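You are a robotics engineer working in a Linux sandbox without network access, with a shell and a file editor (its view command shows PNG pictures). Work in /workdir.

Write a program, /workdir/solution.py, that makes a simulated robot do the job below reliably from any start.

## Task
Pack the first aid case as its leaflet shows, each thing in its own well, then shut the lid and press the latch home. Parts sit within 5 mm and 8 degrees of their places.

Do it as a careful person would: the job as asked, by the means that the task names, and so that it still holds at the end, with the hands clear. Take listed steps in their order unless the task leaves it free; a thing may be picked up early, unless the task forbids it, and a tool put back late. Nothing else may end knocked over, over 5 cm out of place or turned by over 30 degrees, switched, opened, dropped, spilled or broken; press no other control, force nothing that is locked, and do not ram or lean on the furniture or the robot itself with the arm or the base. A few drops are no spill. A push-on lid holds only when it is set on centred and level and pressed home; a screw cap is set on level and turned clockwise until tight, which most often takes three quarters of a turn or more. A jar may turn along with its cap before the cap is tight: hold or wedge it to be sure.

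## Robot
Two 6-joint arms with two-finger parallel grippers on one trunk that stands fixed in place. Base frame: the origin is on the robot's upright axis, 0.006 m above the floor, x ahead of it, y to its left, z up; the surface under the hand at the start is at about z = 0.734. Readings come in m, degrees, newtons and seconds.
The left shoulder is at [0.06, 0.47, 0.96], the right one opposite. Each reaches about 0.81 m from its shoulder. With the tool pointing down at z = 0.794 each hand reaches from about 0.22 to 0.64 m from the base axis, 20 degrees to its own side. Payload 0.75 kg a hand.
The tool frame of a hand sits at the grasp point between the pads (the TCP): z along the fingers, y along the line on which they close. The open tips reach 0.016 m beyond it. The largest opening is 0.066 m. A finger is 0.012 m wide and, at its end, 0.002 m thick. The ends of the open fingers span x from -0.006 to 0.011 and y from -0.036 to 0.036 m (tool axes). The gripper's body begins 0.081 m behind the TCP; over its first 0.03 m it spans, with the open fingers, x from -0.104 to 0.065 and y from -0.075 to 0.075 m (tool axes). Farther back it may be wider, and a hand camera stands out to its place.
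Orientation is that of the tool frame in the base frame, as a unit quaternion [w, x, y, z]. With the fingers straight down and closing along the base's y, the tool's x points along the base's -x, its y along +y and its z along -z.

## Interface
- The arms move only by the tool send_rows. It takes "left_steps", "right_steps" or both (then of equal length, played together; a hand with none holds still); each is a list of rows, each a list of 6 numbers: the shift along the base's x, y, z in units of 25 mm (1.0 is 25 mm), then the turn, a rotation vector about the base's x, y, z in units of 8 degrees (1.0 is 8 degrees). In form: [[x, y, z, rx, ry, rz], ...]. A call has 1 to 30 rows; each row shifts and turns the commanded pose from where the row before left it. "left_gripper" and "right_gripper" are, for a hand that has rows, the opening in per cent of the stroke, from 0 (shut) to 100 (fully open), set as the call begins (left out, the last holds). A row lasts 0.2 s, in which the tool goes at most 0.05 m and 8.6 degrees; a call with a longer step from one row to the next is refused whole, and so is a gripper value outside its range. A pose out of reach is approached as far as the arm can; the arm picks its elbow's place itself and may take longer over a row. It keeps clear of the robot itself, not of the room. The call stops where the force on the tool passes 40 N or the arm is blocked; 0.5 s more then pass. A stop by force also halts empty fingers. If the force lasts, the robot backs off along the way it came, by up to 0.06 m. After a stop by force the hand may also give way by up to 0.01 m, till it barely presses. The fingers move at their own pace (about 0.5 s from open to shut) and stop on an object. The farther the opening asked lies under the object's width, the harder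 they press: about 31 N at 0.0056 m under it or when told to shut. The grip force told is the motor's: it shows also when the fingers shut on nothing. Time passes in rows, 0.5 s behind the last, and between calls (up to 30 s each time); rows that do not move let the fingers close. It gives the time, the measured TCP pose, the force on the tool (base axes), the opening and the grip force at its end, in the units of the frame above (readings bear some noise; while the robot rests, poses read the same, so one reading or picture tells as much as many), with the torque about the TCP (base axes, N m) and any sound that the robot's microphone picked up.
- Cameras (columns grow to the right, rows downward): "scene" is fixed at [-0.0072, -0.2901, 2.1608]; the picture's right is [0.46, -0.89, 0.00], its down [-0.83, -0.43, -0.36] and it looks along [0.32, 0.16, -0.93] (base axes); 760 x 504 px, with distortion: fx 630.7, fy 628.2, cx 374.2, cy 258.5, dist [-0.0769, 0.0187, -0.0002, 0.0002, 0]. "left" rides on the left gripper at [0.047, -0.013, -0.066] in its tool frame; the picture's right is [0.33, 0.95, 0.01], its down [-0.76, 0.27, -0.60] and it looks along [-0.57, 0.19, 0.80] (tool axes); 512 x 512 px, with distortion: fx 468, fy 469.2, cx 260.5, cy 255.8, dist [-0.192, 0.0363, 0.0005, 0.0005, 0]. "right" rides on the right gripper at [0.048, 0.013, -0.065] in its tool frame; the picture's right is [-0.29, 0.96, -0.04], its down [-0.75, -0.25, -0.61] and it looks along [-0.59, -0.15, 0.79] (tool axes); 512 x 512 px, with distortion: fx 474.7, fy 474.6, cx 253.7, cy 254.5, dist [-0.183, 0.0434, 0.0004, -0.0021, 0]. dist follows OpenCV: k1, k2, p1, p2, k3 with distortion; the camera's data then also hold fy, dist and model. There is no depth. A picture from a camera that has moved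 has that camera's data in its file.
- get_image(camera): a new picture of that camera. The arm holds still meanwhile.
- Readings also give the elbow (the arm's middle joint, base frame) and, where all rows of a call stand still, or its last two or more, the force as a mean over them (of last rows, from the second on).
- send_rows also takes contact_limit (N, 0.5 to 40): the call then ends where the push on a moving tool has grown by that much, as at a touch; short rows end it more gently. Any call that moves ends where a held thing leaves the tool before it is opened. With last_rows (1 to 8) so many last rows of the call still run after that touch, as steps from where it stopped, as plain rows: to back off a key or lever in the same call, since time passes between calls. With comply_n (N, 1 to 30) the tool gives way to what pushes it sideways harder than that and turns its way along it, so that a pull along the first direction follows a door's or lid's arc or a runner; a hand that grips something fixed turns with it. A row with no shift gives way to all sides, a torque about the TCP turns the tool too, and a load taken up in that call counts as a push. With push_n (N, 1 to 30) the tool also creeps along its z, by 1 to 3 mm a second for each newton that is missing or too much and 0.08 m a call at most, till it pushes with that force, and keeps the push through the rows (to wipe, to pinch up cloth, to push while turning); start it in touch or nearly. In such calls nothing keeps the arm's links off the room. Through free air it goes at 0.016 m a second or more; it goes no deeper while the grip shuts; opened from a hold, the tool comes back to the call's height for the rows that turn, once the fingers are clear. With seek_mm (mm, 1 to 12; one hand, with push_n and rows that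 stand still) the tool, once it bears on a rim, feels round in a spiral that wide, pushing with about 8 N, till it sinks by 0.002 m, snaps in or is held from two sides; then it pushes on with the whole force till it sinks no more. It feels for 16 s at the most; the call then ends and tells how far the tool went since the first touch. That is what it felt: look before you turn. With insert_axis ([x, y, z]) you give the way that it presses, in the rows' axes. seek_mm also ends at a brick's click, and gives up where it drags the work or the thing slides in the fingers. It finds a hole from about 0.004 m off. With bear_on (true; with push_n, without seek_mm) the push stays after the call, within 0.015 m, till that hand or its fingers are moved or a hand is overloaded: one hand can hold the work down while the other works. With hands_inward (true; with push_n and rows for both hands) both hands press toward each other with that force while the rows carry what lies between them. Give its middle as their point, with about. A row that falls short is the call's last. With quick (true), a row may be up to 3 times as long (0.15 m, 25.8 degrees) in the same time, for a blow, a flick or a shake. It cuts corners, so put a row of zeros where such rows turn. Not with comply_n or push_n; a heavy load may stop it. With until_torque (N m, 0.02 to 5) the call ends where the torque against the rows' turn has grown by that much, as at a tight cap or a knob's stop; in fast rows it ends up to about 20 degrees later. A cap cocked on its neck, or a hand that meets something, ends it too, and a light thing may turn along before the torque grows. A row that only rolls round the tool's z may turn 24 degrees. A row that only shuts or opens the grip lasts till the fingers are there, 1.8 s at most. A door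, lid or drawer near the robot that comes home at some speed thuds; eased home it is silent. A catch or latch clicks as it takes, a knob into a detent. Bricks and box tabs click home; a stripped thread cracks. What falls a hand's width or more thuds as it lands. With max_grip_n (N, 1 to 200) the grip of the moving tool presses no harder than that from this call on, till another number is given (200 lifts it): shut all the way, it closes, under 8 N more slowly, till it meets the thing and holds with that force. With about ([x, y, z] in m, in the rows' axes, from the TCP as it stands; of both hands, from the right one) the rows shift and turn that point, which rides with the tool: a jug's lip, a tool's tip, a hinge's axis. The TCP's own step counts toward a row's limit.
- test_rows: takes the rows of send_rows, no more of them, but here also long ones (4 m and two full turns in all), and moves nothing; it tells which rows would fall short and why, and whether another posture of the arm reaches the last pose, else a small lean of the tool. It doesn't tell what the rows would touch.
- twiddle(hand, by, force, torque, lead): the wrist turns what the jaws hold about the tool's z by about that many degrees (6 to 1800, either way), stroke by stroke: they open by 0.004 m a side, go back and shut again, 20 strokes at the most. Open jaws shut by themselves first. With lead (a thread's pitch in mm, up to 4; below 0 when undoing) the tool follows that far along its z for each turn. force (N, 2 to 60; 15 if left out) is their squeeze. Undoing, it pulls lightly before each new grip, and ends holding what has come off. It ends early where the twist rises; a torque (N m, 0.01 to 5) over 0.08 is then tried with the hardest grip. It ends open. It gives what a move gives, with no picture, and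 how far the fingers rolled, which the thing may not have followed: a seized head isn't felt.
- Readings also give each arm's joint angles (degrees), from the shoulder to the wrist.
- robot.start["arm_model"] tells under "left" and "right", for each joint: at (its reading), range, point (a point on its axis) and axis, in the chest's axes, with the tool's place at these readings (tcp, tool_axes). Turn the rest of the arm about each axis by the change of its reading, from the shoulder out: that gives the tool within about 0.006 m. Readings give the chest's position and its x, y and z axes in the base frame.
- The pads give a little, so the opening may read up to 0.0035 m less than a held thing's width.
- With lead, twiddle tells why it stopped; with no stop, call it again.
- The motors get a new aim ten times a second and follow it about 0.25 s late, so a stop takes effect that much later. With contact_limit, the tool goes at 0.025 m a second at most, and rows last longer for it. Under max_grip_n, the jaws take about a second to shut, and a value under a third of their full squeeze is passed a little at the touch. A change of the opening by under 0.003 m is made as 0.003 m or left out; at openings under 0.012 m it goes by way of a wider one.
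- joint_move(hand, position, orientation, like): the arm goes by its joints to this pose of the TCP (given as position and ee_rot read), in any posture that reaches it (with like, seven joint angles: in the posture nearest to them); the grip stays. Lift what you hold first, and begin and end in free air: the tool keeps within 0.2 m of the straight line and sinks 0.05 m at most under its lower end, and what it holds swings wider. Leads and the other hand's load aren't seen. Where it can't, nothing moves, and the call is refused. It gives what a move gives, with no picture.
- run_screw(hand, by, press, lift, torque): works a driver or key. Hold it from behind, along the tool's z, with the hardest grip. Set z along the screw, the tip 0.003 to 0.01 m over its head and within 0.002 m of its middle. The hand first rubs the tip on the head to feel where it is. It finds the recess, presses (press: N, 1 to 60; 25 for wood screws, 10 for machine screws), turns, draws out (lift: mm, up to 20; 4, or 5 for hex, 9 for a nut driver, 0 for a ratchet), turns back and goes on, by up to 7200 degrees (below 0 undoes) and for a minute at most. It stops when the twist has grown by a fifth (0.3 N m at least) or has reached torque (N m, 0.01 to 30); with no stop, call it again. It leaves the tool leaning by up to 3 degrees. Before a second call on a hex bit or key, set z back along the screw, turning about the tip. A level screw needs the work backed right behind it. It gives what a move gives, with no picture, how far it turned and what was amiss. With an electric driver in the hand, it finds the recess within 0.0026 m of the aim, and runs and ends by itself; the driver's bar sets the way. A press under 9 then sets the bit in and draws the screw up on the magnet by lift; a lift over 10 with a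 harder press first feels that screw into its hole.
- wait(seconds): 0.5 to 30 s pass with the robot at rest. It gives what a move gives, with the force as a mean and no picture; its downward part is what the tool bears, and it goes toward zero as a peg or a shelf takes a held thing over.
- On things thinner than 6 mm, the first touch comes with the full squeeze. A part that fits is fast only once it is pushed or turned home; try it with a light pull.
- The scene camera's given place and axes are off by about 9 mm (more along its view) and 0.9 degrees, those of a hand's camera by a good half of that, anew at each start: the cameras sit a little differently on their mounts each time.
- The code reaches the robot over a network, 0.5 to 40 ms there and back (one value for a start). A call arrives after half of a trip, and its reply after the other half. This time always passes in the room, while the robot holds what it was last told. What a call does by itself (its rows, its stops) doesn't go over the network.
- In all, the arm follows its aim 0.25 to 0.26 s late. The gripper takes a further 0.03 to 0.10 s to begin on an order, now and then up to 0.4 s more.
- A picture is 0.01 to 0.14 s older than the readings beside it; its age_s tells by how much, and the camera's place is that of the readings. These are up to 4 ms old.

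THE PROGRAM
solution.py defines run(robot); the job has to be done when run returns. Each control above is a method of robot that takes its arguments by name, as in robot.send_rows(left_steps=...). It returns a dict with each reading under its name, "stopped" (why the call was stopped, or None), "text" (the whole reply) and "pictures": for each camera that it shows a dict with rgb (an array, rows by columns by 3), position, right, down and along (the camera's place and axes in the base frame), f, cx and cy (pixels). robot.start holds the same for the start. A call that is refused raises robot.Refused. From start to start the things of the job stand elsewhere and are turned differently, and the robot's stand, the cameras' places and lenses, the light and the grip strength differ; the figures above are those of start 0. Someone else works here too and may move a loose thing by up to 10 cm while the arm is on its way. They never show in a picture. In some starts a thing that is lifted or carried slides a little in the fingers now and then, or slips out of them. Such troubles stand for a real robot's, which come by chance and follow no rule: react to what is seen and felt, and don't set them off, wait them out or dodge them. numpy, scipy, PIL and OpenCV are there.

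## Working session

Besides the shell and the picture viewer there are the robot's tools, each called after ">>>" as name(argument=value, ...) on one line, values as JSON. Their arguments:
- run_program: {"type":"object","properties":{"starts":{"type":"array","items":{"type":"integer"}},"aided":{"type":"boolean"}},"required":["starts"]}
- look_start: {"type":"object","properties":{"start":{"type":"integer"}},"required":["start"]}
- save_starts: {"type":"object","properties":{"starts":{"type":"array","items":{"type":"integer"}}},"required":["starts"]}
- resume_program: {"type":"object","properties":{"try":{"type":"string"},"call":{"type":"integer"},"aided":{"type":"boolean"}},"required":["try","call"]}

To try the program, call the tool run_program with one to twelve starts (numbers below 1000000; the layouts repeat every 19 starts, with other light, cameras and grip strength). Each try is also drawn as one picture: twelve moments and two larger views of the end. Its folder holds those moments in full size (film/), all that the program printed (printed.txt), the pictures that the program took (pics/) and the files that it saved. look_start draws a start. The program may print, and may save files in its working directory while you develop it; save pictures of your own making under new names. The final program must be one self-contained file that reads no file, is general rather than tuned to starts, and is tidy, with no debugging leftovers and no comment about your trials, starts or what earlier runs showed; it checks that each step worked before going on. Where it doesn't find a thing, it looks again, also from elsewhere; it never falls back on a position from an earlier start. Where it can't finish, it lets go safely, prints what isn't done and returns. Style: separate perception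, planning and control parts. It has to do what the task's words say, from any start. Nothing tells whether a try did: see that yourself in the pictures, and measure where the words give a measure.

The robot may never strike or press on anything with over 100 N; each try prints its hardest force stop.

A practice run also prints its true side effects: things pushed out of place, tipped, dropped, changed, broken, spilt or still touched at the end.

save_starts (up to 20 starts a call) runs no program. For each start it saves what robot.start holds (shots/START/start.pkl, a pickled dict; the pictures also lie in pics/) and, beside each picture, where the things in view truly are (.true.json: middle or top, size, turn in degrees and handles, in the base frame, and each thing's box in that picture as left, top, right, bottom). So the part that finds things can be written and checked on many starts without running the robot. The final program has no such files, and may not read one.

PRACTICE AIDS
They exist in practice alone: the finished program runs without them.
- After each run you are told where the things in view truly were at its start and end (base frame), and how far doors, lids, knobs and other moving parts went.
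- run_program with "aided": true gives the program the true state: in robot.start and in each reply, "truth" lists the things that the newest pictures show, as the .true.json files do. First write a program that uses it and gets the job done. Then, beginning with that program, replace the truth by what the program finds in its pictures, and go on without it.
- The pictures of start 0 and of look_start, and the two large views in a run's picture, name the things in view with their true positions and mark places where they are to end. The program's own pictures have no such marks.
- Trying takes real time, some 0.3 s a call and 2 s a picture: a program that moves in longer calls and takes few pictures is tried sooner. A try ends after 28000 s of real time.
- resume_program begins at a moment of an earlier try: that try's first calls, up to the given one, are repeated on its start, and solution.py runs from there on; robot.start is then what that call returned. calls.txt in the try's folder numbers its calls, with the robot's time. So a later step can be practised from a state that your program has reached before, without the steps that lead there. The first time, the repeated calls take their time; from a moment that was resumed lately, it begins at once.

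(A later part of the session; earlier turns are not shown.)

View /workdir/tmp/show.png

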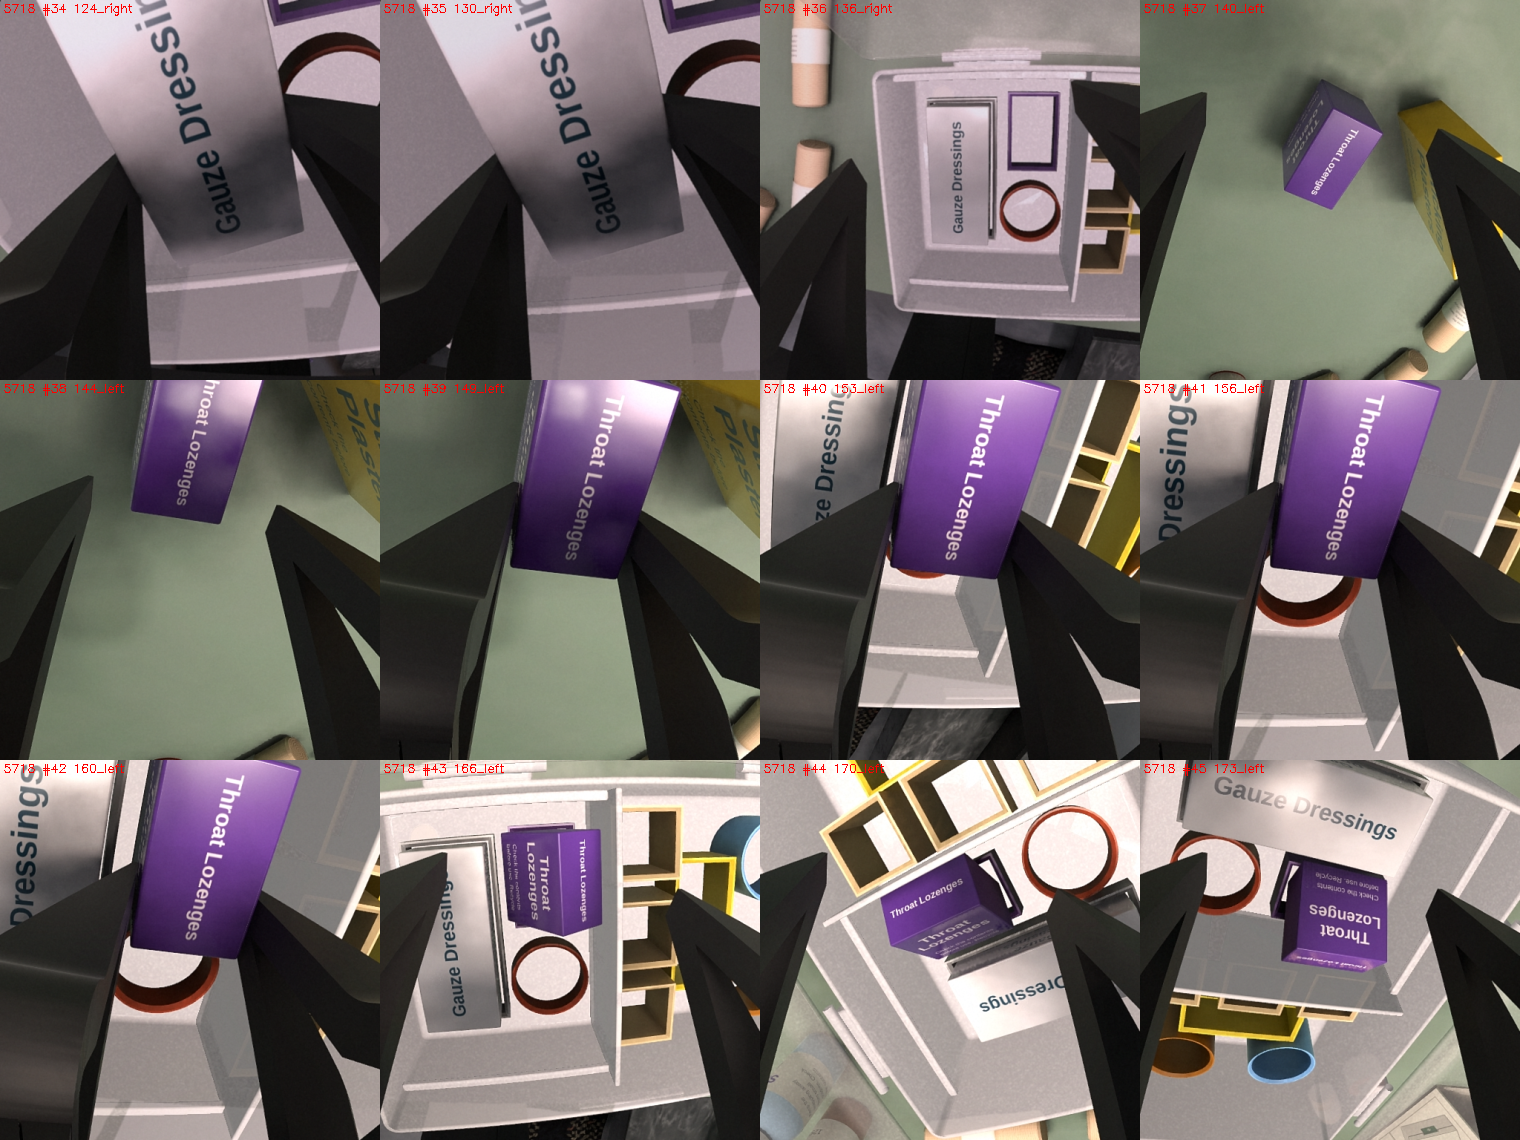

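```bash
cd /workdir && PAT=12 dev/stub.sh && cat solution.py && sed -n 140,330p src/55_tasks.py
```

```text
exec(open('/workdir/dev/lib.py').read())
def run(robot): dev_run(robot,None,12,999)
        return self.world.holder_pose(goal) @ scaled(poses, self.world.scale), costs, np.full(len(costs), goal.kind.release)

    def spots(self, thing, obstacles, rests, margin=0.012):
        """Free poses for a thing on the table, within reach of either hand or of both."""
        world, kind = self.world, thing.kind
        grid = np.mgrid[-0.31:0.2:0.015, -0.55:0.5:0.015, 0:1].reshape(3, -1).T
        places = carry(shift(z=world.table) @ world.desk, grid)
        low, high = (obstacles.room(places + height * Z) for height in (0.02, 0.11))
        low = np.minimum(low, DESK[0] + grid[:, 0] + 0.01) - np.sort(kind.shape.half)[1]
        free = np.where(low > margin, np.minimum(low, 0.06) / 0.06 + np.minimum(high, 0.12) / 0.24, -np.inf)
        spans = [np.linalg.norm((places - SHOULDER[hand])[:, :2], axis=1) for hand in HANDS]
        left, right = (np.maximum(np.abs(span - 0.42) - 0.12, 0) ** 2 / 0.12 ** 2 for span in spans)
        chosen = []
        for stretch, count in ((left + right, 5), (left + 0.04 * right, 2), (right + 0.04 * left, 2)):
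            for _ in range(count):
                chosen.append(places[np.argmax(free - stretch)])
                free[np.linalg.norm(places - chosen[-1], axis=1) < 0.05] = -np.inf
        poses = []
        for rest in rests:
            turned = turn(2, np.arange(0, 361, 30) * DEG) @ scaled(rest, world.scale)
            period = next(k for k in range(1, len(turned)) if twist(kind, rest, turned[k]) < DEG)
            poses += [shift(*place) @ pose for place in chosen for pose in turned[:period]]
        points = world.points(thing, np.array(poses), 40)
        on_desk = np.all(np.abs(carry(inverse(world.desk), points)[..., :2]) < DESK - 0.015, (1, 2))
        return np.array(poses)[on_desk & (obstacles.room(points).min(1) > margin)]

    def skews(self, thing):
        """Poses into which the closing jaws would turn a thing that they can't meet squarely."""
        kind, here = thing.kind, self.world.pose(thing)
        upright, top = abs(here[2, 2]) > 0.7, shift(z=kind.shape.half[2] - 0.01)
        if kind is TRAY or (kind.round and upright):
            return []
        return [shift(*here[:3, 3]) @ turn(2, spin * DEG) @ scaled(here, 0) @ top @ turn(1, lean * DEG) @ inverse(top)
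                for spin in (0, -25, 25) for lean in (0, -22, 22)[:1 + 2 * upright]][1:]

    def _move(self, thing, skews, stops, goals, seat=None, nudged=()):
        """The first move of the best chain, by way of any stops, to one of the goals."""
        poses, costs, plays = goals
        here = self.world.pose(thing)
        role = np.repeat(range(4), (1, len(skews), len(stops), len(poses)))
        options = self.options(thing.kind, Obstacles.around(self.world, [thing, *nudged]), [here, *skews, *stops, *poses],
                               np.r_[np.where(role == 1, SKEWED, 0)[role < 3], costs],
                               np.r_[np.where(role == 1, STROKE, PICK_PLAY)[role < 3], plays])
        options.straddle(role[options.pose] == 1, here)
        found = options.chain(role < 2, role == 3)
        if found is None:
            return None
        pick, place, cost = found
        start, end = options.pose[[pick, place]]
        return Move(thing, HANDS[options.hand[pick]], *inverse(options.poses[[0, start]]) @ options.tool[pick],
                    options.width[pick], seat if seat and role[end] == 3 else options.poses[end], cost, nudged)

    def towards(self, thing, seat, nudged=()):
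        """The next move that brings a thing nearer to its seat, or None."""
        move = self._move(thing, [], [], self.releases(seat), seat, nudged)
        for rests, enough in ((thing.kind.rests[:1], 12), (thing.kind.rests, HOPELESS))[:2 - thing.kind.soft]:
            if move and move.cost < enough:
                break
            stops = self.spots(thing, Obstacles.around(self.world, [thing]), rests)
            move = self._move(thing, self.skews(thing), stops, self.releases(seat), seat, nudged) or move
        return move

    def aside(self, thing, reserved):
        """A move of a thing to a spot away from the reserved shapes, where it can be taken up again."""
        obstacles = Obstacles.around(self.world, [thing], extra=reserved)
        poses = self.spots(thing, obstacles, thing.kind.rests[:1], 0.033)
        if not len(poses):
            return None
        later, costs = self.options(thing.kind, obstacles, poses), np.full(len(poses), np.inf)
        later.check(later.cost + self.motion.random.uniform(0, 3, len(later.cost)), 3000)
        far = int(self.world.pose(self.world.first(CASE))[1, 3] > 0)
        np.minimum.at(costs, later.pose[later.checked], (later.cost + (later.hand == far))[later.checked])
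        return self._move(thing, self.skews(thing), [], (poses, costs, np.full(len(poses), PICK_PLAY)))

    def pairs(self):
        """The empty seats of the leaflet's first unfinished step, each with the things that fit it."""
        world = self.world
        step = next(step for step in STEPS if not all(world.filled(seat) for seat in step))
        return {seat: [thing for thing in world.all(seat.kind) if not thing.seat] for seat in step if not world.filled(seat)}

    def packing_move(self):
        for seat, things in self.pairs().items():
            moves = [move for thing in things if (move := self.towards(thing, seat))]
            if moves:
                return min(moves, key=lambda move: move.cost)
        return None

    def freeing_move(self):
        """A move that frees a hemmed-in thing from its neighbour, or None."""
        world = self.world
        for seat, things in self.pairs().items():
            for thing in things:
                gaps = {other: np.linalg.norm(world.points(thing)[:, None] - world.points(other), axis=-1).min()
                        for other in world.loose() if other is not thing}
                near = sorted(gaps, key=gaps.get)[:3]
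                for count, other in enumerate(near, 1):
                    move = self.towards(thing, seat, near[:count])
                    if move:
                        reserved = [(HAND, world.pose(thing) @ move.grip, 1)]
                        move = self.aside(other, reserved) or (move if gaps[other] < 0.02 else None)
                    if move:
                        return move
        return None

    def centring_move(self, thing):
        """If a thing lies too far from the middle of its well: how to take it by its ends, in its holder's frame."""
        world, seat, kind = self.world, thing.seat, thing.kind
        here, ideal = world.pose(thing), world.seat_pose(seat)
        places = (ideal, world.within(CASE, TRAY_SEAT.pose @ seat.pose)) if seat.ends else ()  # the tray has play too
        if all(np.linalg.norm((here - place)[:2, 3]) < 4 * MM and twist(kind, here, place) < 6 * DEG for place in places):
            return None
        tilts = np.arange(-55, 56, 5) * DEG
        tips = shift(*np.array(seat.foot[:2]) * MM, (seat.ends + 5 * np.abs(np.sin(tilts))) * MM) @ turn(1, tilts) @ DOWN
        holds, width = scaled(inverse(seat.pose) @ tips, world.scale) @ shift(*-TIP), 2 * kind.shape.half[2] * world.scale
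        grasps = Grasps(holds, np.full(len(holds), width), 4 * np.abs(tilts))
        options = Options(self.motion, Obstacles.around(world, [thing, thing.holder]), kind, grasps, HANDS, *self.releases(ideal))
        if (k := options.cheapest()) is None:
            return None
        tools = np.array([shift(*(here - ideal)[:2, 3]) @ options.tool[k], options.tool[k]])
        return Move(thing.holder, HANDS[options.hand[k]], *inverse(world.pose(thing.holder)) @ tools,
                    width, seat, options.cost[k])

    def placing(self, thing, width, goal):
        """Where to let go of a held thing, given how it sits in the hand; None if it can't be done."""
        grasp = Grasps(inverse(self.world.in_hand(thing))[None], np.array([width]), np.zeros(1))
        options = Options(self.motion, Obstacles.around(self.world), thing.kind, grasp, [thing.holder], *self.releases(goal))
        k = options.cheapest()
        return None if k is None else options.tool[k] @ self.world.in_hand(thing)


class CasePlanner:
    """Decides whether the case should be slid to where its wells and the things are easier to reach."""

    def __init__(self, world, packing, closing):
        self.world, self.packing, self.closing = world, packing, closing
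        self.wrists, self.facing = {}, None

    def _wrists(self, seat):
        """Places of the wrist in the case's frame from which a seat can be filled, with their costs."""
        if seat not in self.wrists:
            world, grasps = self.world, seat.kind.grasps
            grasps = Grasps(scaled(grasps.poses, world.scale), grasps.widths * world.scale, grasps.costs)
            poses, costs, _ = self.packing.releases(seat)
            placed = [(CASE.shape, world.within(CASE, np.eye(4)))] + world.covers()
            placed += [(other.kind.shape, world.seat_pose(other)) for other in SEATS[:SEATS.index(seat)]]
            obstacles = Obstacles([(shape, pose, world.scale) for shape, pose in placed])
            _, grasp, tool, _ = tool_choices(seat.kind, grasps, np.array(seat.kind.rests[:1]))
            picking = np.full(len(grasps.poses), np.inf)
            np.minimum.at(picking, grasp, (np.arccos(np.minimum(-tool[:, 2, 2], 1)) / (45 * DEG)) ** 4)
            pose, grasp, tool, cost = tool_choices(seat.kind, grasps, poses)
            cost = cost + costs[pose] + grasps.costs[grasp] + picking[grasp]
            some = np.argsort(cost + self.packing.motion.random.uniform(0, 25, len(cost)))[:7000]
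            tool, cost, widths = tool[some], cost[some], grasps.widths[grasp[some]]
            for width in np.unique(widths):
                body = Body(world, "left", width + seat.kind.release, limbs=False)
                cost[widths == width] += tightness(obstacles.clearance(body, tool[widths == width, None]))
            order = np.argsort(cost)[:np.isfinite(cost).sum()]
            wrists = (inverse(placed[0][1]) @ tool[order] @ shift(z=-WRIST))[:, :3, 3]
            keep = np.unique(np.round(wrists / 0.02), axis=0, return_index=True)[1]
            self.wrists[seat] = wrists[keep], cost[order][keep]
        return self.wrists[seat]

    @staticmethod
    def _reaching_costs(hand, poses, wrists, costs):
        """With the case at each of the poses, the cost of the best place for the wrist that is in reach."""
        span = np.linalg.norm(carry(poses, wrists) + 0.03 * Z - SHOULDER[hand], axis=-1)
        return (costs + np.exp(np.minimum(span - 0.588, 0.1) / 0.008)).min(1, initial=HOPELESS)

    def _placing_costs(self, thing, seat, poses):
        """Roughly what it would cost to fill a seat with the case at each of the poses."""
        best = np.full(len(poses), HOPELESS)
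        for hand in HANDS:
            fetch = np.linalg.norm((self.world.pose(thing)[:3, 3] - SHOULDER[hand])[:2])
            best = np.minimum(best, self._reaching_costs(hand, poses, *self._wrists(seat))
                              + SET_DOWN * np.clip((fetch - 0.62) / 0.1, 0, 1))
        return best

    def _closing_costs(self, poses):
        """Roughly what it would cost to hold the lid down and press the latch."""
        ways = unit(self.packing.motion.random.normal(size=(400, 3)))

        def touching(hand, point, push):
            good = ways[(ways @ push > 0.4) & (ways[:, 2] < 0)]
            return self._reaching_costs(hand, poses, point - (WRIST + TIP[2]) * good, 6 * (1 - good @ unit(push - 0.5 * Z)))

        return np.min([touching(hand, 0.09 * Z - 0.13 * Y, Y) + touching(other_hand(hand), 0.12 * Z, -Z) for hand in HANDS], 0)

    def _picking_costs(self, thing, gone, bulk, shifts):
        """What it would cost to take up a thing after each of the case's shifts."""
        world, skews = self.world, self.packing.skews(thing)
        options = self.packing.options(thing.kind, Obstacles.around(world, gone), [world.pose(thing), *skews],
```

```bash
cd /workdir && cat src/20_things.py
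```

```text
@dataclass
class Grasps:
    """Tool poses in a thing's frame, with the width gripped and how poor a hold each gives."""
    poses: np.ndarray
    widths: np.ndarray
    costs: np.ndarray

    @classmethod
    def around(cls, shape, contacts, tilts, backs=(0,)):
        """From contacts (frame with y across the jaws, width, cost), tilted about that y.

        With `backs` the contact comes that much nearer to the fingertips than the pads' middle.
        """
        rows = [(frame @ turn(1, tilt * DEG) @ DOWN @ shift(*-PAD - back * MM * Z), width * MM, cost + 0.08 * back)
                for frame, width, cost in contacts for tilt in tilts for back in backs]
        poses, widths, costs = (np.array(column) for column in zip(*rows))
        points = carry(inverse(poses), shape.edges[::3, :3])
        behind = points[..., 2] < np.where(points[..., 0] > 0.03, -0.05, -0.064)
        clear = ~np.any(behind & (points[..., 0] < 0.07) & (points[..., 0] > -0.03), 1)
        for number in np.flatnonzero(clear):
            tips = [finger_points(side, widths[number] + 8 * MM, np.arange(-24, 17, 4)) for side in (-1, 1)]
            tips = carry(poses[number], np.reshape(tips, (-1, 3)))
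            clear[number] = block_distance(tips[:, None] - shape.blocks[:, :3], shape.blocks[:, 3:]).min() > 3 * MM
        return cls(poses[clear], widths[clear], costs[clear])

    def __add__(self, other):
        return Grasps(*map(np.concatenate, zip(vars(self).values(), vars(other).values())))


@dataclass
class Print:
    """A printed face: a grid of points on it, and whether ink makes each lighter (1) or darker (-1)."""
    normal: np.ndarray
    points: np.ndarray
    ink: np.ndarray

    @classmethod
    def of_lines(cls, half, normal, up, lines, shade):
        """On a box; the lines run along y, with half length, bottom and top in shares of the half face."""
        u, v = np.meshgrid(np.linspace(-0.9, 0.9, 40), np.linspace(-0.88, 0.88, 40))
        ink = sum((np.abs(u) < length) & (v > bottom) & (v < top) for length, bottom, top in lines)
        return cls(normal, (normal + u[..., None] * Y + v[..., None] * up) * half, shade * ink.astype(float))


@dataclass(eq=False)
class Kind:
    name: str
    shape: Shape
    rests: list = field(default_factory=lambda: [np.eye(4)])  # on a level top, the usual one first
    symmetry: np.ndarray = field(default_factory=lambda: np.eye(4)[None])
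    grasps: Grasps = None
    squeeze: float = 20.0
    pinch: float = STROKE  # how far under its width the jaws may close
    release: float = 5 * MM  # how far over its width they must open to let it go
    round: bool = False
    soft: bool = False
    vivid: float = 0.7  # the share of its colours that pictures can be trusted to bear out
    cant: float = 0.4  # how far off level the jaws may close on it
    prints: list = field(default_factory=list)
    lookalikes: np.ndarray = None  # turns that hardly change its outline, so that only its print tells them apart
    dented: Shape = None  # how it looks once the jaws have shut on it beyond that pinch

    @property
    def proof(self):
        """The share of its edges that must show to tell it for sure; white things have nothing else."""
        return {TRAY: 0.55, WHITE_CARTON: 0.45, CASE: 0.5}.get(self, 0.33 if self.soft else 0.28)


def carton(name, size, colour, title, shade, **traits):
    x, y, z = half = np.array(size) / 2
    shape = Shape(2.0).box((-x, x), (-y, y), (-z, z), colour).finish()
    sides = [np.eye(4), turn(1, np.pi / 2), turn(0, np.pi / 2)]

    def contacts(frames, depths):
        for frame, (depth, cost) in itertools.product(frames, depths):
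            length, width, height = np.abs(half @ frame[:3, :3].round()) * [1, 2, 1]
            for along in np.linspace(10 - length, length - 10, 1 + 2 * int(length / 18)) if width < 55 else ():
                yield frame @ shift(along * MM, 0, (height - depth) * MM), width, cost + (along / 40) ** 2 + (width > 48)

    spins = turn(2, np.arange(0, 360, 90) * DEG)
    upright = Grasps.around(shape, contacts(spins[:2], [(2, 1.0), (7, 0.3), (14, 0.0)]), np.arange(-70, 71, 5))
    toppled = Grasps.around(shape, contacts([*sides[1] @ spins, *sides[2] @ spins, *DOWN @ spins[:2]], [(9, 6.0)]),
                            np.arange(-60, 61, 15))
    faces = (X, Z, title), (-X, Z, title), (Z, X, [(0.82, -0.18, 0.18)])
    return Kind(name, shape, [shift(z=abs(side[2, :3] @ half) * MM) @ side for side in sides], spins[::2], upright + toppled,
                squeeze=8.0, prints=[Print.of_lines(shape.half, *face, shade) for face in faces],
                lookalikes=turn(0, np.arange(0, 360, 90 if abs(y - z) < 3 else 180) * DEG), **traits)


def cylinder(name, profile, posts, holds, backs=(0,), lies=False, either_end=False, facets=10, **traits):
    """A round thing; `posts` enclose it, `holds` are heights to grip at, with width and cost.

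    It may be put down rolled by a multiple of `facets` degrees.
    """
    shape = Shape(2.0).lathe(profile)
    for radius, heights in posts:
        shape.post(0, 0, radius, heights)
    shape.finish()
    rests = [shift(z=shape.half[2]), shift(z=(posts[0][0] - 1.2 * lies) * MM) @ turn(1, np.pi / 2)]
    symmetry = turn(2, np.arange(0, 360, facets) * DEG)
    if either_end:
        symmetry = np.concatenate([symmetry, DOWN @ symmetry])
    contacts = [(shift(z=height * MM) @ turn(2, roll * DEG), width, cost)
                for height, width, cost in holds for roll in range(0, facets, 10)]
    return Kind(name, shape, rests[::-1] if lies else rests, symmetry,
                Grasps.around(shape, contacts, np.arange(-112.5, 113, 7.5), backs), round=True, **traits)


def bottle(name, colour):
    profile = [(0, -58.6, colour, 0), (21.9, -58.6, colour, 1), (22, -29.9, colour, 0), (22.5, -29.9, GREY, 1),
               (22.5, 16, GREY, 1), (22, 16, colour, 0), (22, 20, colour, 0), (18.9, 33, colour, 0),
               (12.2, 40.5, colour, 0), (12, 42, colour, 0), (14.2, 42, WHITE, 1), (14.2, 57, WHITE, 0),
               (13.1, 58.8, WHITE, 1), (0, 58.8, WHITE, 0)]
    return cylinder(name, profile, [(22.2, (-58.6, 30)), (14.2, (30, 58.6))], [(50, 28.4, 0.0), (5, 44.4, 1.0)])


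def roll_profile(waist, radius, half):
    upper = [(waist + 0.8, 13.8, WHITE, 1), (waist, 13.8, BEIGE, 0), (radius, half - 2.1, BEIGE, 0),
             (radius - 2.1, half, BEIGE, 1), (0, half, BEIGE, 0)]
    return [(r, -z, BEIGE, sharp) for r, z, _, sharp in upper[::-1]] + upper


def bandage(name, radius, half, holds, backs, **traits):
    return cylinder(name, roll_profile(radius, radius, half), [(radius, (-half, half))],
                    [(height, 2 * radius, cost) for height, cost in holds],
                    backs, lies=True, either_end=True, soft=True, squeeze=2.0, **traits)


def pot():
    profile = [(0, -22.2, RED, 0), (20.5, -22.2, RED, 1), (20.5, -11.1, RED, 0), (21, -11.1, GREY, 1),
               (21, 8, GREY, 1), (21.1, 20.6, RED, 0), (19.9, 22.1, RED, 1), (0, 22.1, RED, 0)]
    return cylinder("red balm pot", profile, [(20.7, (-22.2, 22.2))], [(20, 41.4, 0.8), (15, 41.4, 0.0), (5, 41.4, 0.2)])


def reel():
    profile = [(9.3, -12.3, RED, 0), (10.0, -13.3, RED, 1), (19.2, -13.3, RED, 1), (19.2, -11.7, RED, 0), (19.2, 11.7, GREY, 0),
               (19.2, 13.3, RED, 1), (10.0, 13.3, RED, 1), (9.3, 12.3, RED, 0), (9.3, -12.3, GREY, 0)]
    return cylinder("plaster tape reel", profile, [(19.2, (-13.3, 13.3))],
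                    [(9, 38.4, 0.3), (4, 38.4, 0.0)], (0, 5), either_end=True)


def tray():
    shape = Shape().tub(59.6, 76.9, 27.6, 3, LILAC).box((19.1, 21.5), (-74.4, 74.4), (3, 27.6), LILAC)
    shape.box((-57.1, 19.1), (-1.2, 1.2), (3, 25.6), LILAC)
    peg = [(7.9, 3, LILAC, 1), (7.9, 17.2, LILAC, 1), (4.9, 21.1, LILAC, 1), (0, 21.1, LILAC, 0)]
    for side in (-1, 1):
        shape.box((21.5, 57.1), (35.1 * side - 1.2, 35.1 * side + 1.2), (3, 23.6), LILAC)
        shape.lathe(peg, -19.7, 37.6 * side).post(-19.7, 37.6 * side, 7.9, (3, 21.1))
    contacts = [(shift(x * MM, 0, 19 * MM), WALL, abs(x) / 15) for x in (0, -12, -24)]
    contacts += [(shift(20.3 * MM, y * MM, 19 * MM) @ turn(2, np.pi / 2), WALL, 1.5) for y in (-18, 18)]
    contacts += [(frame @ turn(2, np.pi), width, cost) for frame, width, cost in contacts]
    return Kind("lift out tray", shape.finish(), squeeze=200.0,
                grasps=Grasps.around(shape, contacts, np.arange(-55, 56, 5)))


def case():
    shape = Shape().tub(133, 81.1, RIM, FLOOR, WHITE).box((-7.75, -5.1), (-78.7, 78.7), (FLOOR, 76.1), WHITE)
    for ys in ((-78.7, -73.9), (73.9, 78.7)):
        shape.faces((-130, -7.8), ys, (58.7, LEDGE), WHITE)
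        shape.block((-130, -7.8), ys, (58.7, LEDGE)).outline((-130, -7.8), ys, LEDGE)
    wells = [(16.75, y, 20, 20, 47.7, BEIGE) for y in (-51.35, 0, 51.35)]
    wells += [(57.3, 0, 19.5, 41.7, 37.6, YELLOW), (-36.6, 32.6, 19.45, 30.3, 18.7, PURPLE),
              (-91.8, 0, 27.35, 58.9, 18.7, GREY)]
    for x, y, a, b, top, colour in wells:
        shape.walls((x - a, x + a), (y - b, y + b), (FLOOR, top), 3.2, colour)
        shape.frame((x - a, x + a), (y - b, y + b), (FLOOR, top))
        for z in (FLOOR, top - 1.6):
            shape.outline((x - a + 3.2, x + a - 3.2), (y - b + 3.2, y + b - 3.2), z)
    rings = [(103.75, 39.5, 26.3, 42.7, BLUE), (103.75, -39.5, 26.3, 42.7, BROWN), (-36.6, -34.6, 25, 18.7, RED)]
    for x, y, r, top, colour in rings:
        profile = [(r, FLOOR, colour, 1), (r, top, colour, 1), (r - 1.5, top, colour, 0),
                   (r - 2.9, top - 2, colour, 1), (r - 2.9, FLOOR, colour, 1)]
        shape.lathe(profile, x, y).post(x, y, r, (FLOOR, top), 2.9)
    contacts = [(shift(-6.4 * MM, y * MM, 66 * MM) @ turn(2, np.pi / 2), abs(y) / 50) for y in (-40, 0, 40)]
    contacts += [(shift(x * MM, -79.9 * MM, 85 * MM), 1 + abs(x) / 80) for x in (-105, -80, -40, 20, 60, 105)]
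    contacts += [(shift(x * MM, y * MM, (82 + abs(y) / 15) * MM) @ turn(2, np.pi / 2), 2.0)
                 for x in (-131.8, 131.8) for y in (-45, -20, 0, 25, 50)]
    contacts = [(frame @ turn(0, cant * DEG) @ turn(2, flip), WALL + 0.3 * abs(cant) + (cant / 11) ** 2, cost + 0.1 * abs(cant))
                for frame, cost in contacts for flip in (0, np.pi) for cant in range(-42, 43, 14)]
    return Kind("first aid case", shape.finish(), [shift(z=2.5 * MM)], squeeze=200.0, cant=0.7,
                grasps=Grasps.around(shape, contacts, np.arange(-60, 61, 10)))


def latch():
    shape = Shape(1.5).box((-38, 38), (-5.8, -3.2), (-34, 3.1), GREEN)
    shape.faces((-38, 38), (-3.2, 3), (-3, 3), GREEN)
    for a, b in ((11.6, 4.2), (4.2, 11.6)):
        shape.faces((-a, a), (-6, -5.8), (-13.2 - b, -13.2 + b), WHITE)
    arm = np.array([(0, 0, 11.6), (4.2, 0, 11.6), (4.2, 0, 4.2), (11.6, 0, 4.2), (11.6, 0, 0)])
    for mirror, k in itertools.product(itertools.product((-1, 1), (1,), (-1, 1)), range(4)):
        shape.line(*arm[k:k + 2] * mirror + (0, -6, -13.2))
    return Kind("latch", shape.finish())


FLOOR, LEDGE, RIM = 4.0, 61.6, 93.05
HINGE, LATCH_PIVOT = shift(0, 83.6 * MM, 95.5 * MM), shift(0, -169.3 * MM, 10.8 * MM)
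LID = Shape().box((-133, 133), (-165, -2.5), (-2.5, 41), WHITE).block((-56, 56), (-92, -35), (41, 56)).finish()
LATCH_FACE = np.array([0, -5.8, -27]) * MM  # where the latch is pressed
CASE_BULK = Shape().box((-133, 133), (-88, 88), (-2, RIM), WHITE).finish()
CASE, LATCH, TRAY, POT, REEL = case(), latch(), tray(), pot(), reel()
WHITE_CARTON = carton("white dressing carton", (45.4, 108.5, 35.5), WHITE, [(0.24, 0.42, 0.78), (0.38, -0.1, 0.26)], -1)
PURPLE_CARTON = carton("purple lozenge carton", (29.6, 51.3, 49.3), PURPLE, [(0.56, 0.39, 0.64), (0.8, -0.02, 0.22)], 1)
YELLOW_CARTON = carton("yellow plaster carton", (29.6, 73.9, 76.9), YELLOW, [(0.8, 0.36, 0.62), (0.8, -0.08, 0.18)], -1,
                       vivid=0.4)
SALINE, ANTISEPTIC = bottle("small saline bottle", (150, 190, 225)), bottle("small antiseptic bottle", BROWN)
LONG_BANDAGE = bandage("long crepe bandage", 14.9, 49.3, [(39, 0.4), (32, 0.1), (22, 0.0)], (0, 4), release=2 * MM)
SHORT_BANDAGE = bandage("short crepe bandage", 13.9, 29.6, [(0, 0.0), (10, 12.0), (20, 16.0)], (5,), facets=180,
                        pinch=6 * MM, release=3.5 * MM)


@dataclass(eq=False)
class Seat:
    """Where a thing belongs in its holder, and the ways in which it may be let go there."""
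    kind: Kind
    holder: Kind
    foot: tuple  # the middle of its underside
    depth: float  # how far its well or peg guides it
    leans: tuple = ()  # degrees that it may still lean when let go
    gaps: tuple = (0,)  # how far above the bottom it may be let go
    fall: float = 0.1  # the cost of each mm of that
    rest: int = 0
    facing: float = 0.0
    play: tuple = (1, 1, 0.7, 1, 1, 2)  # mm and degrees
    sidestep: float = 0.0  # mm along the holder's x, once past its rim, to clear a lower wall
    proof: float = 0.27  # the share of its edges that must show there
    ends: float = 0.0  # where the well is a loose fit: the height at which fingertips can centre it by its ends

    @property
    def pose(self):
        return shift(*np.array(self.foot) * MM) @ turn(2, self.facing) @ self.kind.rests[self.rest]

    def takes(self, pose, ideal):
        """Whether a thing at this pose can only be in the seat."""
        miss = (pose - ideal)[:3, 3] / MM
        return (np.hypot(*miss[:2]) < 2 + 2.5 * self.play[0] and abs(miss[2]) < 2.5 + 0.15 * self.depth
                and twist(self.kind, pose, ideal) < (2 + 2.3 * max(self.play[3:])) * DEG)

    def releases(self):
        """Poses in the holder and their costs."""
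        tips = [(0, 0)] + list(itertools.product(self.leans, np.arange(0, 360, 45 if self.kind.round else 90)))
        foot, rows = shift(*np.array(self.foot) * MM), []
        for (lean, towards), gap in itertools.product(tips, self.gaps):
            tip = turn(2, towards * DEG) @ turn(1, lean * DEG) @ turn(2, -towards * DEG)
            pose = foot @ tip @ inverse(foot) @ self.pose
            sunk = [carry(p, self.kind.shape.edges[:, :3])[:, 2].min() for p in (self.pose, pose)]
            rows.append((shift(z=gap * MM + sunk[0] - sunk[1]) @ pose, 0.2 * lean + self.fall * (gap - self.gaps[0])))
        return (np.array(column) for column in zip(*rows))


# The leaflet's steps in their order; within a step the order is free.
STEPS = (
    [Seat(WHITE_CARTON, CASE, (-91.8, 0, FLOOR), 14.7, (4, 8, 12), (0, 8, 17, 26, 35), proof=0.5),
     Seat(PURPLE_CARTON, CASE, (-36.6, 32.6, FLOOR), 14.7, (4, 8), (0, 8, 17, 26), proof=0.4),
     Seat(POT, CASE, (-36.6, -34.6, FLOOR), 14.7, (4, 8), (0, 8, 17, 26))],
    [Seat(YELLOW_CARTON, CASE, (57.3, 0, FLOOR), 33.6, (3,), (2, 10, 18), proof=0.38)],
    [Seat(LONG_BANDAGE, CASE, (16.75, y, FLOOR), 43.7, (), (5, 13, 24), rest=1, play=(2.2, 2.2, 1, 3, 3, 2))
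     for y in (51.35, 0, -51.35)],
    [Seat(SALINE, CASE, (103.75, 39.5, FLOOR), 38.7, (), (1, 10)),
     Seat(ANTISEPTIC, CASE, (103.75, -39.5, FLOOR), 38.7, (), (1, 10))],
    [Seat(TRAY, CASE, (-69.2, 0, LEDGE), RIM - LEDGE, play=(1, 1, 0.7, 0.6, 0.6, 0.7), sidestep=-2, proof=0.58)],
    [Seat(SHORT_BANDAGE, TRAY, (39.3, 0, 3), 24.6, (6,), (9, 12, 15, 18, 22, 26), fall=0.35, facing=np.pi / 2,
          play=(3, 3, 1, 1, 1, 4), ends=25.2),
     *(Seat(REEL, TRAY, (-19.7, y, 3), 18.1, (), (1, 6, 12), proof=0.35) for y in (37.6, -37.6))],
)
TRAY_SEAT = STEPS[4][0]
SEATS = [seat for step in STEPS for seat in step]
DESK = np.array([0.35, 0.6])  # half the table's top


def lid_pose(angle):
    return HINGE @ turn(0, -np.asarray(angle))


def latch_pose(lid, angle):
    return lid_pose(lid) @ LATCH_PIVOT @ turn(0, -np.asarray(angle))


def cover_angles(pose):
    """How far lid and latch stand open, from the latch's pose in the case."""
    lid = wrap(heading(LATCH_PIVOT[1:3, 3]) - heading((pose - HINGE)[1:3, 3]))
    return lid, wrap(-heading(pose[1:3, 1]) - lid)


def leaflet_shape(width):
    """The leaflet's board; it leans back from its lower edge, which lies along y."""
    return Shape(8.0).box((0, 0.75 * width / MM), (-width / 2 / MM, width / 2 / MM), (-4, 0), PAPER).finish()


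LEAFLET_LEAN = turn(1, -62 * DEG)
```

>>> run_program(starts=[5718,5700,5701,5702,5703,5706,5707], aided=true)

```text
start 5718: the program ran to its end; ended at 1761 s after 658 calls; force stops 0; side effects: none; picture: runs/065_start5718/film.png
truly, at the start (base frame, m): first aid case middle [0.466, -0.052, 0.778], turned -89.0 degrees; white dressing carton middle [0.612, -0.419, 0.749], turned -4.0 degrees; purple lozenge carton middle [0.556, 0.37, 0.756], turned 92.0 degrees; yellow plaster carton middle [0.571, 0.299, 0.769], turned -43.0 degrees; small saline bottle middle [0.603, 0.1, 0.789], turned 48.0 degrees; small antiseptic bottle middle [0.606, 0.17, 0.789], turned 26.0 degrees; red balm pot middle [0.395, -0.308, 0.754], turned -22.0 degrees; long crepe bandage middle [0.479, 0.178, 0.746]; long crepe bandage middle [0.294, 0.239, 0.746]; long crepe bandage middle [0.353, 0.166, 0.746]; lift out tray middle [0.474, -0.49, 0.745], turned 120.0 degrees; short crepe bandage middle [0.601, -0.231, 0.744]; plaster tape reel middle [0.28, 0.311, 0.745], turned 113.0 degrees; plaster tape reel middle [0.604, -0.167, 0.745], turned 110.0 degrees; green latch middle [0.616, -0.049, 0.99], turned to 70.0 degrees (shut 0.0, open 80.0); case lid middle [0.602, -0.049, 0.895], turned to 110.0 degrees (shut 0.0, open 110.0)
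truly, at the end (base frame, m): first aid case middle [0.427, -0.055, 0.778], turned -76.0 degrees; yellow plaster carton middle [0.438, -0.108, 0.774], turned 104.0 degrees; small saline bottle middle [0.484, -0.142, 0.794], turned 87.0 degrees; small antiseptic bottle middle [0.412, -0.16, 0.794], turned 24.0 degrees; long crepe bandage middle [0.476, -0.059, 0.784]; long crepe bandage middle [0.38, -0.082, 0.784]; long crepe bandage middle [0.429, -0.071, 0.784]; lift out tray middle [0.408, 0.008, 0.808], turned -77.0 degrees; short crepe bandage middle [0.419, -0.028, 0.809]; plaster tape reel middle [0.439, 0.034, 0.811], turned -22.0 degrees; plaster tape reel middle [0.368, 0.018, 0.811], turned 50.0 degrees
truly, parts that move: green latch turns from 0 (shut) to 80 (open) degrees: 70 at the start, -0 to 70 on the way, -0 at the end; case lid turns from 0 (shut) to 110 (open) degrees: 110 at the start, -0 to 110 on the way, -0 at the end; green case handle turns from 0 (shut) to 90 (open) degrees: 0 at the start, 0 to 0.1 on the way, -0 at the end
DONE 658 419

start 5700: the program ran to its end; ended at 2126 s after 836 calls; force stops 1, the hardest at 40 N; side effects: none; picture: runs/065_start5700/film.png
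truly, at the start (base frame, m): first aid case middle [0.419, -0.031, 0.784], turned 177.0 degrees; white dressing carton middle [0.312, -0.163, 0.753], turned 87.0 degrees; purple lozenge carton middle [0.367, 0.301, 0.76], turned 135.0 degrees; yellow plaster carton middle [0.444, 0.336, 0.774], turned 23.0 degrees; small saline bottle middle [0.619, 0.296, 0.795], turned -180.0 degrees; small antiseptic bottle middle [0.288, 0.116, 0.795], turned 84.0 degrees; red balm pot middle [0.504, -0.375, 0.757], turned -78.0 degrees; long crepe bandage middle [0.513, 0.373, 0.749]; long crepe bandage middle [0.522, 0.114, 0.749]; long crepe bandage middle [0.587, 0.2, 0.749]; lift out tray middle [0.355, -0.318, 0.748], turned -61.0 degrees; short crepe bandage middle [0.375, 0.211, 0.747]; plaster tape reel middle [0.46, -0.199, 0.748], turned 101.0 degrees; plaster tape reel middle [0.38, -0.525, 0.748], turned 125.0 degrees; green latch middle [0.412, -0.192, 1.011], turned to 70.0 degrees (shut 0.0, open 80.0); case lid middle [0.412, -0.177, 0.909], turned to 110.0 degrees (shut 0.0, open 110.0)
truly, at the end (base frame, m): first aid case middle [0.434, 0.059, 0.784], turned -160.0 degrees; white dressing carton middle [0.523, 0.096, 0.758], turned 20.0 degrees; purple lozenge carton middle [0.48, 0.045, 0.765], turned 21.0 degrees; yellow plaster carton middle [0.377, 0.04, 0.78], turned -160.0 degrees; small saline bottle middle [0.348, -0.013, 0.8], turned -143.0 degrees; small antiseptic bottle middle [0.317, 0.062, 0.8], turned 22.0 degrees; red balm pot middle [0.455, 0.109, 0.763], turned 18.0 degrees; long crepe bandage middle [0.435, 0.006, 0.79]; long crepe bandage middle [0.417, 0.056, 0.79]; long crepe bandage middle [0.398, 0.106, 0.79]; lift out tray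 middle [0.5, 0.087, 0.815], turned -160.0 degrees; short crepe bandage middle [0.464, 0.071, 0.818]; plaster tape reel middle [0.506, 0.131, 0.819], turned -62.0 degrees; plaster tape reel middle [0.534, 0.057, 0.819], turned 46.0 degrees
truly, parts that move: green latch turns from 0 (shut) to 80 (open) degrees: 70 at the start, -0 to 70.3 on the way, -0 at the end; case lid turns from 0 (shut) to 110 (open) degrees: 110 at the start, -0 to 110 on the way, -0 at the end; green case handle turns from 0 (shut) to 90 (open) degrees: 0 at the start, 0 to 0.4 on the way, -0 at the end
267:the purple lozenge carton is not where it should b@['seize', 'straddle'] | 610:stopped in row 21 (left hand): the force on the to@['follow', '_send'] | DONE | purpl -5.9,-300.9,-6.2/63.0! | tray 286.7,86.5,-66.5/10.0! 836 676

start 5701: the program ran to its end; ended at 1738 s after 659 calls; force stops 0; side effects: none; picture: runs/065_start5701/film.png
truly, at the start (base frame, m): first aid case middle [0.46, -0.057, 0.784], turned -80.0 degrees; white dressing carton middle [0.505, -0.453, 0.754], turned 130.0 degrees; purple lozenge carton middle [0.364, 0.341, 0.761], turned -84.0 degrees; yellow plaster carton middle [0.547, 0.125, 0.775], turned 77.0 degrees; small saline bottle middle [0.421, 0.17, 0.795], turned 67.0 degrees; small antiseptic bottle middle [0.28, 0.094, 0.795], turned 39.0 degrees; red balm pot middle [0.525, -0.284, 0.758], turned 18.0 degrees; long crepe bandage middle [0.46, 0.305, 0.75]; long crepe bandage middle [0.26, 0.269, 0.75]; long crepe bandage middle [0.589, 0.304, 0.75]; lift out tray middle [0.401, -0.305, 0.75], turned -85.0 degrees; short crepe bandage middle [0.357, 0.263, 0.748]; plaster tape reel middle [0.565, -0.363,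 0.749], turned -148.0 degrees; plaster tape reel middle [0.634, -0.154, 0.749], turned -99.0 degrees; green latch middle [0.615, -0.029, 1.007], turned to 70.0 degrees (shut 0.0, open 80.0); case lid middle [0.601, -0.032, 0.907], turned to 110.0 degrees (shut 0.0, open 110.0)
truly, at the end (base frame, m): first aid case middle [0.405, -0.059, 0.784], turned -107.0 degrees; yellow plaster carton middle [0.387, -0.113, 0.78], turned 73.0 degrees; small saline bottle middle [0.41, -0.17, 0.8], turned 95.0 degrees; small antiseptic bottle middle [0.334, -0.149, 0.8], turned 49.0 degrees; long crepe bandage middle [0.446, -0.09, 0.79]; long crepe bandage middle [0.347, -0.058, 0.79]; long crepe bandage middle [0.397, -0.074, 0.79]; lift out tray middle [0.423, 0.01, 0.815], turned -107.0 degrees; short crepe bandage middle [0.409, -0.029, 0.818]; plaster tape reel middle [0.464, 0.018, 0.818], turned 153.0 degrees; plaster tape reel middle [0.392, 0.04, 0.818], turned -173.0 degrees
truly, parts that move: green latch turns from 0 (shut) to 80 (open) degrees: 70 at the start, -0 to 80 on the way, -0 at the end; case lid turns from 0 (shut) to 110 (open) degrees: 110 at the start, -0 to 110 on the way, -0 at the end; green case handle turns from 0 (shut) to 90 (open) degrees: 0 at the start, 0 to 0.1 on the way, -0 at the end
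220:the yellow plaster carton sits badly in the finger@['carry_out', 'place'] | DONE | yello 2.4,-4.6,71.5/13.2! | short 0.0,-1.1,1.1/6.8! 659 395

start 5702: the program ran to its end; ended at 2016 s after 785 calls; force stops 0; side effects: none; picture: runs/065_start5702/film.png
truly, at the start (base frame, m): first aid case middle [0.398, -0.271, 0.797], turned -95.0 degrees; white dressing carton middle [0.366, -0.612, 0.767], turned 87.0 degrees; purple lozenge carton middle [0.615, -0.591, 0.774], turned -5.0 degrees; yellow plaster carton middle [0.594, -0.14, 0.787], turned 139.0 degrees; small saline bottle middle [0.28, -0.07, 0.807], turned -148.0 degrees; small antiseptic bottle middle [0.446, 0.057, 0.807], turned -8.0 degrees; red balm pot middle [0.449, 0.152, 0.771], turned 114.0 degrees; long crepe bandage middle [0.472, -0.012, 0.763]; long crepe bandage middle [0.401, -0.08, 0.763]; long crepe bandage middle [0.334, 0.229, 0.763]; lift out tray middle [0.462, -0.504, 0.763], turned -101.0 degrees; plaster tape reel middle [0.573, -0.355, 0.762], turned 72.0 degrees; plaster tape reel middle [0.641, 0.021, 0.762], turned -87.0 degrees; green latch middle [0.551, -0.284, 1.015], turned to 70.0 degrees (shut 0.0, open 80.0); case lid middle [0.537, -0.283, 0.917], turned to 110.0 degrees (shut 0.0, open 110.0); green case handle middle [0.543, -0.284, 0.888], turned to 0.0 degrees (shut 0.0, open 90.0)
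truly, at the end (base frame, m): first aid case middle [0.378, -0.078, 0.797], turned -97.0 degrees; white dressing carton middle [0.387, 0.012, 0.772], turned -98.0 degrees; yellow plaster carton middle [0.368, -0.134, 0.793], turned 83.0 degrees; small saline bottle middle [0.401, -0.184, 0.813], turned -27.0 degrees; small antiseptic bottle middle [0.322, -0.175, 0.813], turned 122.0 degrees; long crepe bandage middle [0.374, -0.094, 0.803]; long crepe bandage middle [0.324, -0.087, 0.803]; long crepe bandage middle [0.423, -0.1, 0.803]; lift out tray middle [0.383, -0.01, 0.827], turned -97.0 degrees; short crepe bandage middle [0.379, -0.05, 0.829]; plaster tape reel middle [0.422, 0.005, 0.83], turned 33.0 degrees; plaster tape reel middle [0.35, 0.014, 0.83], turned -144.0 degrees
truly, parts that move: green latch turns from 0 (shut) to 80 (open) degrees: 70 at the start, -0 to 78.7 on the way, -0 at the end; case lid turns from 0 (shut) to 110 (open) degrees: 110 at the start, -0 to 110 on the way, -0 at the end; green case handle turns from 0 (shut) to 90 (open) degrees: 0 at the start, 0 to 0.1 on the way, -0 at the end
DONE 785 397

start 5703: the program ran to its end; ended at 1770 s after 629 calls; force stops 0; side effects: none; picture: runs/065_start5703/film.png
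truly, at the start (base frame, m): first aid case middle [0.487, -0.025, 0.782], turned 161.0 degrees; white dressing carton middle [0.309, -0.461, 0.753], turned -35.0 degrees; purple lozenge carton middle [0.557, -0.29, 0.759], turned 95.0 degrees; yellow plaster carton middle [0.559, 0.448, 0.773], turned -39.0 degrees; small saline bottle middle [0.338, 0.207, 0.792], turned -55.0 degrees; small antiseptic bottle middle [0.678, 0.261, 0.792], turned 3.0 degrees; red balm pot middle [0.577, 0.332, 0.757], turned -176.0 degrees; long crepe bandage middle [0.292, 0.388, 0.749]; long crepe bandage middle [0.433, 0.481, 0.749]; long crepe bandage middle [0.531, 0.197, 0.749]; lift out tray middle [0.355, -0.264, 0.749], turned -179.0 degrees; short crepe bandage middle [0.367, 0.347, 0.747]; plaster tape reel middle [0.426, -0.465, 0.748], turned -86.0 degrees; plaster tape reel middle [0.486, -0.412, 0.748], turned 111.0 degrees; green latch middle [0.438, -0.167, 0.995], turned to 70.0 degrees (shut 0.0, open 80.0); case lid middle [0.443, -0.154, 0.899], turned to 110.0 degrees (shut 0.0, open 110.0)
truly, at the end (base frame, m): first aid case middle [0.375, -0.039, 0.782], turned -173.0 degrees; white dressing carton middle [0.463, -0.026, 0.758], turned 8.0 degrees; yellow plaster carton middle [0.321, -0.044, 0.778], turned -173.0 degrees; small saline bottle middle [0.28, -0.087, 0.798], turned 68.0 degrees; small antiseptic bottle middle [0.27, -0.011, 0.798], turned -7.0 degrees; red balm pot middle [0.406, 0.001, 0.762], turned 162.0 degrees; long crepe bandage middle [0.352, 0.009, 0.788]; long crepe bandage middle [0.365, -0.088, 0.788]; long crepe bandage middle [0.36, -0.039, 0.788]; lift out tray middle [0.442, -0.027, 0.811], turned -173.0 degrees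; short crepe bandage middle [0.404, -0.032, 0.814]; plaster tape reel middle [0.457, 0.011, 0.815], turned 98.0 degrees; plaster tape reel middle [0.465, -0.062, 0.815], turned -174.0 degrees
truly, parts that move: green latch turns from 0 (shut) to 80 (open) degrees: 70 at the start, -0 to 70 on the way, -0 at the end; case lid turns from 0 (shut) to 110 (open) degrees: 110 at the start, -0 to 110 on the way, -0 at the end; green case handle turns from 0 (shut) to 90 (open) degrees: 0 at the start, 0 to 0.1 on the way, -0 at the end
421:the lift out tray is not where it should be@['seize', 'straddle'] | DONE | tray 151.8,315.9,-62.5/6.0! 629 509

start 5706: the program ran to its end; ended at 1739 s after 712 calls; force stops 0; side effects: none; picture: runs/065_start5706/film.png
truly, at the start (base frame, m): first aid case middle [0.47, -0.245, 0.781], turned -88.0 degrees; white dressing carton middle [0.467, -0.71, 0.752], turned 14.0 degrees; purple lozenge carton middle [0.364, -0.63, 0.759], turned 60.0 degrees; yellow plaster carton middle [0.321, 0.148, 0.772], turned -2.0 degrees; small saline bottle middle [0.331, -0.202, 0.791], turned -176.0 degrees; small antiseptic bottle middle [0.43, -0.025, 0.791], turned 87.0 degrees; red balm pot middle [0.352, -0.061, 0.757], turned 165.0 degrees; long crepe bandage middle [0.531, 0.251, 0.749]; long crepe bandage middle [0.625, 0.18, 0.749]; long crepe bandage middle [0.428, 0.067, 0.749]; lift out tray middle [0.423, -0.518, 0.749], turned -65.0 degrees; short crepe bandage middle [0.551, -0.548, 0.747]; plaster tape reel middle [0.583, -0.151, 0.748], turned -160.0 degrees; plaster tape reel middle [0.635, 0.074, 0.748], turned -69.0 degrees; green latch middle [0.617, -0.241, 0.989], turned to 70.0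 degrees (shut 0.0, open 80.0); case lid middle [0.603, -0.241, 0.895], turned to 110.0 degrees (shut 0.0, open 110.0)
truly, at the end (base frame, m): first aid case middle [0.393, -0.068, 0.781], turned -100.0 degrees; white dressing carton middle [0.406, 0.019, 0.757], turned 80.0 degrees; yellow plaster carton middle [0.383, -0.12, 0.777], turned -100.0 degrees; small saline bottle middle [0.41, -0.17, 0.796], turned -175.0 degrees; small antiseptic bottle middle [0.337, -0.156, 0.796], turned -87.0 degrees; red balm pot middle [0.364, -0.028, 0.762], turned -89.0 degrees; long crepe bandage middle [0.437, -0.092, 0.787]; long crepe bandage middle [0.388, -0.083, 0.787]; long crepe bandage middle [0.34, -0.074, 0.787]; lift out tray middle [0.402, -0.002, 0.81], turned -100.0 degrees; short crepe bandage middle [0.394, -0.037, 0.811]; plaster tape reel middle [0.371, 0.023, 0.813], turned 103.0 degrees; plaster tape reel middle [0.439, 0.011, 0.813], turned -25.0 degrees
truly, parts that move: green latch turns from 0 (shut) to 80 (open) degrees: 70 at the start, -0 to 70 on the way, -0 at the end; case lid turns from 0 (shut) to 110 (open) degrees: 110 at the start, -0 to 110 on the way, -0 at the end; green case handle turns from 0 (shut) to 90 (open) degrees: 0 at the start, 0 to 0.1 on the way, -0 at the end
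217:the purple lozenge carton is not where it should b@['seize', 'straddle'] | DONE | purpl 566.3,-3.2,-6.4/21.0! 712 404

start 5707: the program ran to its end; ended at 1626 s after 589 calls; force stops 0; side effects: none; picture: runs/065_start5707/film.png
truly, at the start (base frame, m): first aid case middle [0.5, 0.062, 0.796], turned 165.0 degrees; white dressing carton middle [0.499, -0.309, 0.767], turned -7.0 degrees; purple lozenge carton middle [0.55, 0.352, 0.774], turned 4.0 degrees; yellow plaster carton middle [0.432, -0.421, 0.787], turned 34.0 degrees; small saline bottle middle [0.436, 0.468, 0.807], turned 17.0 degrees; small antiseptic bottle middle [0.442, 0.342, 0.807], turned -56.0 degrees; red balm pot middle [0.385, 0.334, 0.771], turned -2.0 degrees; long crepe bandage middle [0.313, 0.228, 0.763]; long crepe bandage middle [0.295, 0.355, 0.763]; long crepe bandage middle [0.614, 0.446, 0.763]; lift out tray middle [0.373, -0.251, 0.763], turned -81.0 degrees; short crepe bandage middle [0.248, 0.448, 0.761]; plaster tape reel middle [0.327, -0.397, 0.762], turned -120.0 degrees; plaster tape reel middle [0.593, -0.161, 0.762], turned -97.0 degrees; green latch middle [0.46, -0.087, 1.014], turned to 70.0 degrees (shut 0.0, open 80.0); case lid middle [0.464, -0.073, 0.916], turned to 110.0 degrees (shut 0.0, open 110.0)
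truly, at the end (base frame, m): first aid case middle [0.384, -0.039, 0.796], turned -170.0 degrees; white dressing carton middle [0.472, -0.02, 0.772], turned -171.0 degrees; yellow plaster carton middle [0.328, -0.046, 0.793], turned -170.0 degrees; small saline bottle middle [0.29, -0.091, 0.812], turned 84.0 degrees; small antiseptic bottle middle [0.277, -0.016, 0.812], turned 47.0 degrees; red balm pot middle [0.415, 0.003, 0.777], turned -32.0 degrees; long crepe bandage middle [0.368, -0.039, 0.803]; long crepe bandage middle [0.36, 0.012, 0.802]; long crepe bandage middle [0.376, -0.087, 0.803]; lift out tray middle [0.451, -0.025, 0.827], turned -171.0 degrees; short crepe bandage middle [0.411, -0.031, 0.828]; plaster tape reel middle [0.476, -0.057, 0.83], turned 23.0 degrees; plaster tape reel middle [0.465, 0.015, 0.83], turned -169.0 degrees
truly, parts that move: green latch turns from 0 (shut) to 80 (open) degrees: 70 at the start, -0 to 70 on the way, -0 at the end; case lid turns from 0 (shut) to 110 (open) degrees: 110 at the start, -0 to 110 on the way, -0 at the end; green case handle turns from 0 (shut) to 90 (open) degrees: 0 at the start, 0 to 0.1 on the way, -0 at the end
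DONE 589 459
```

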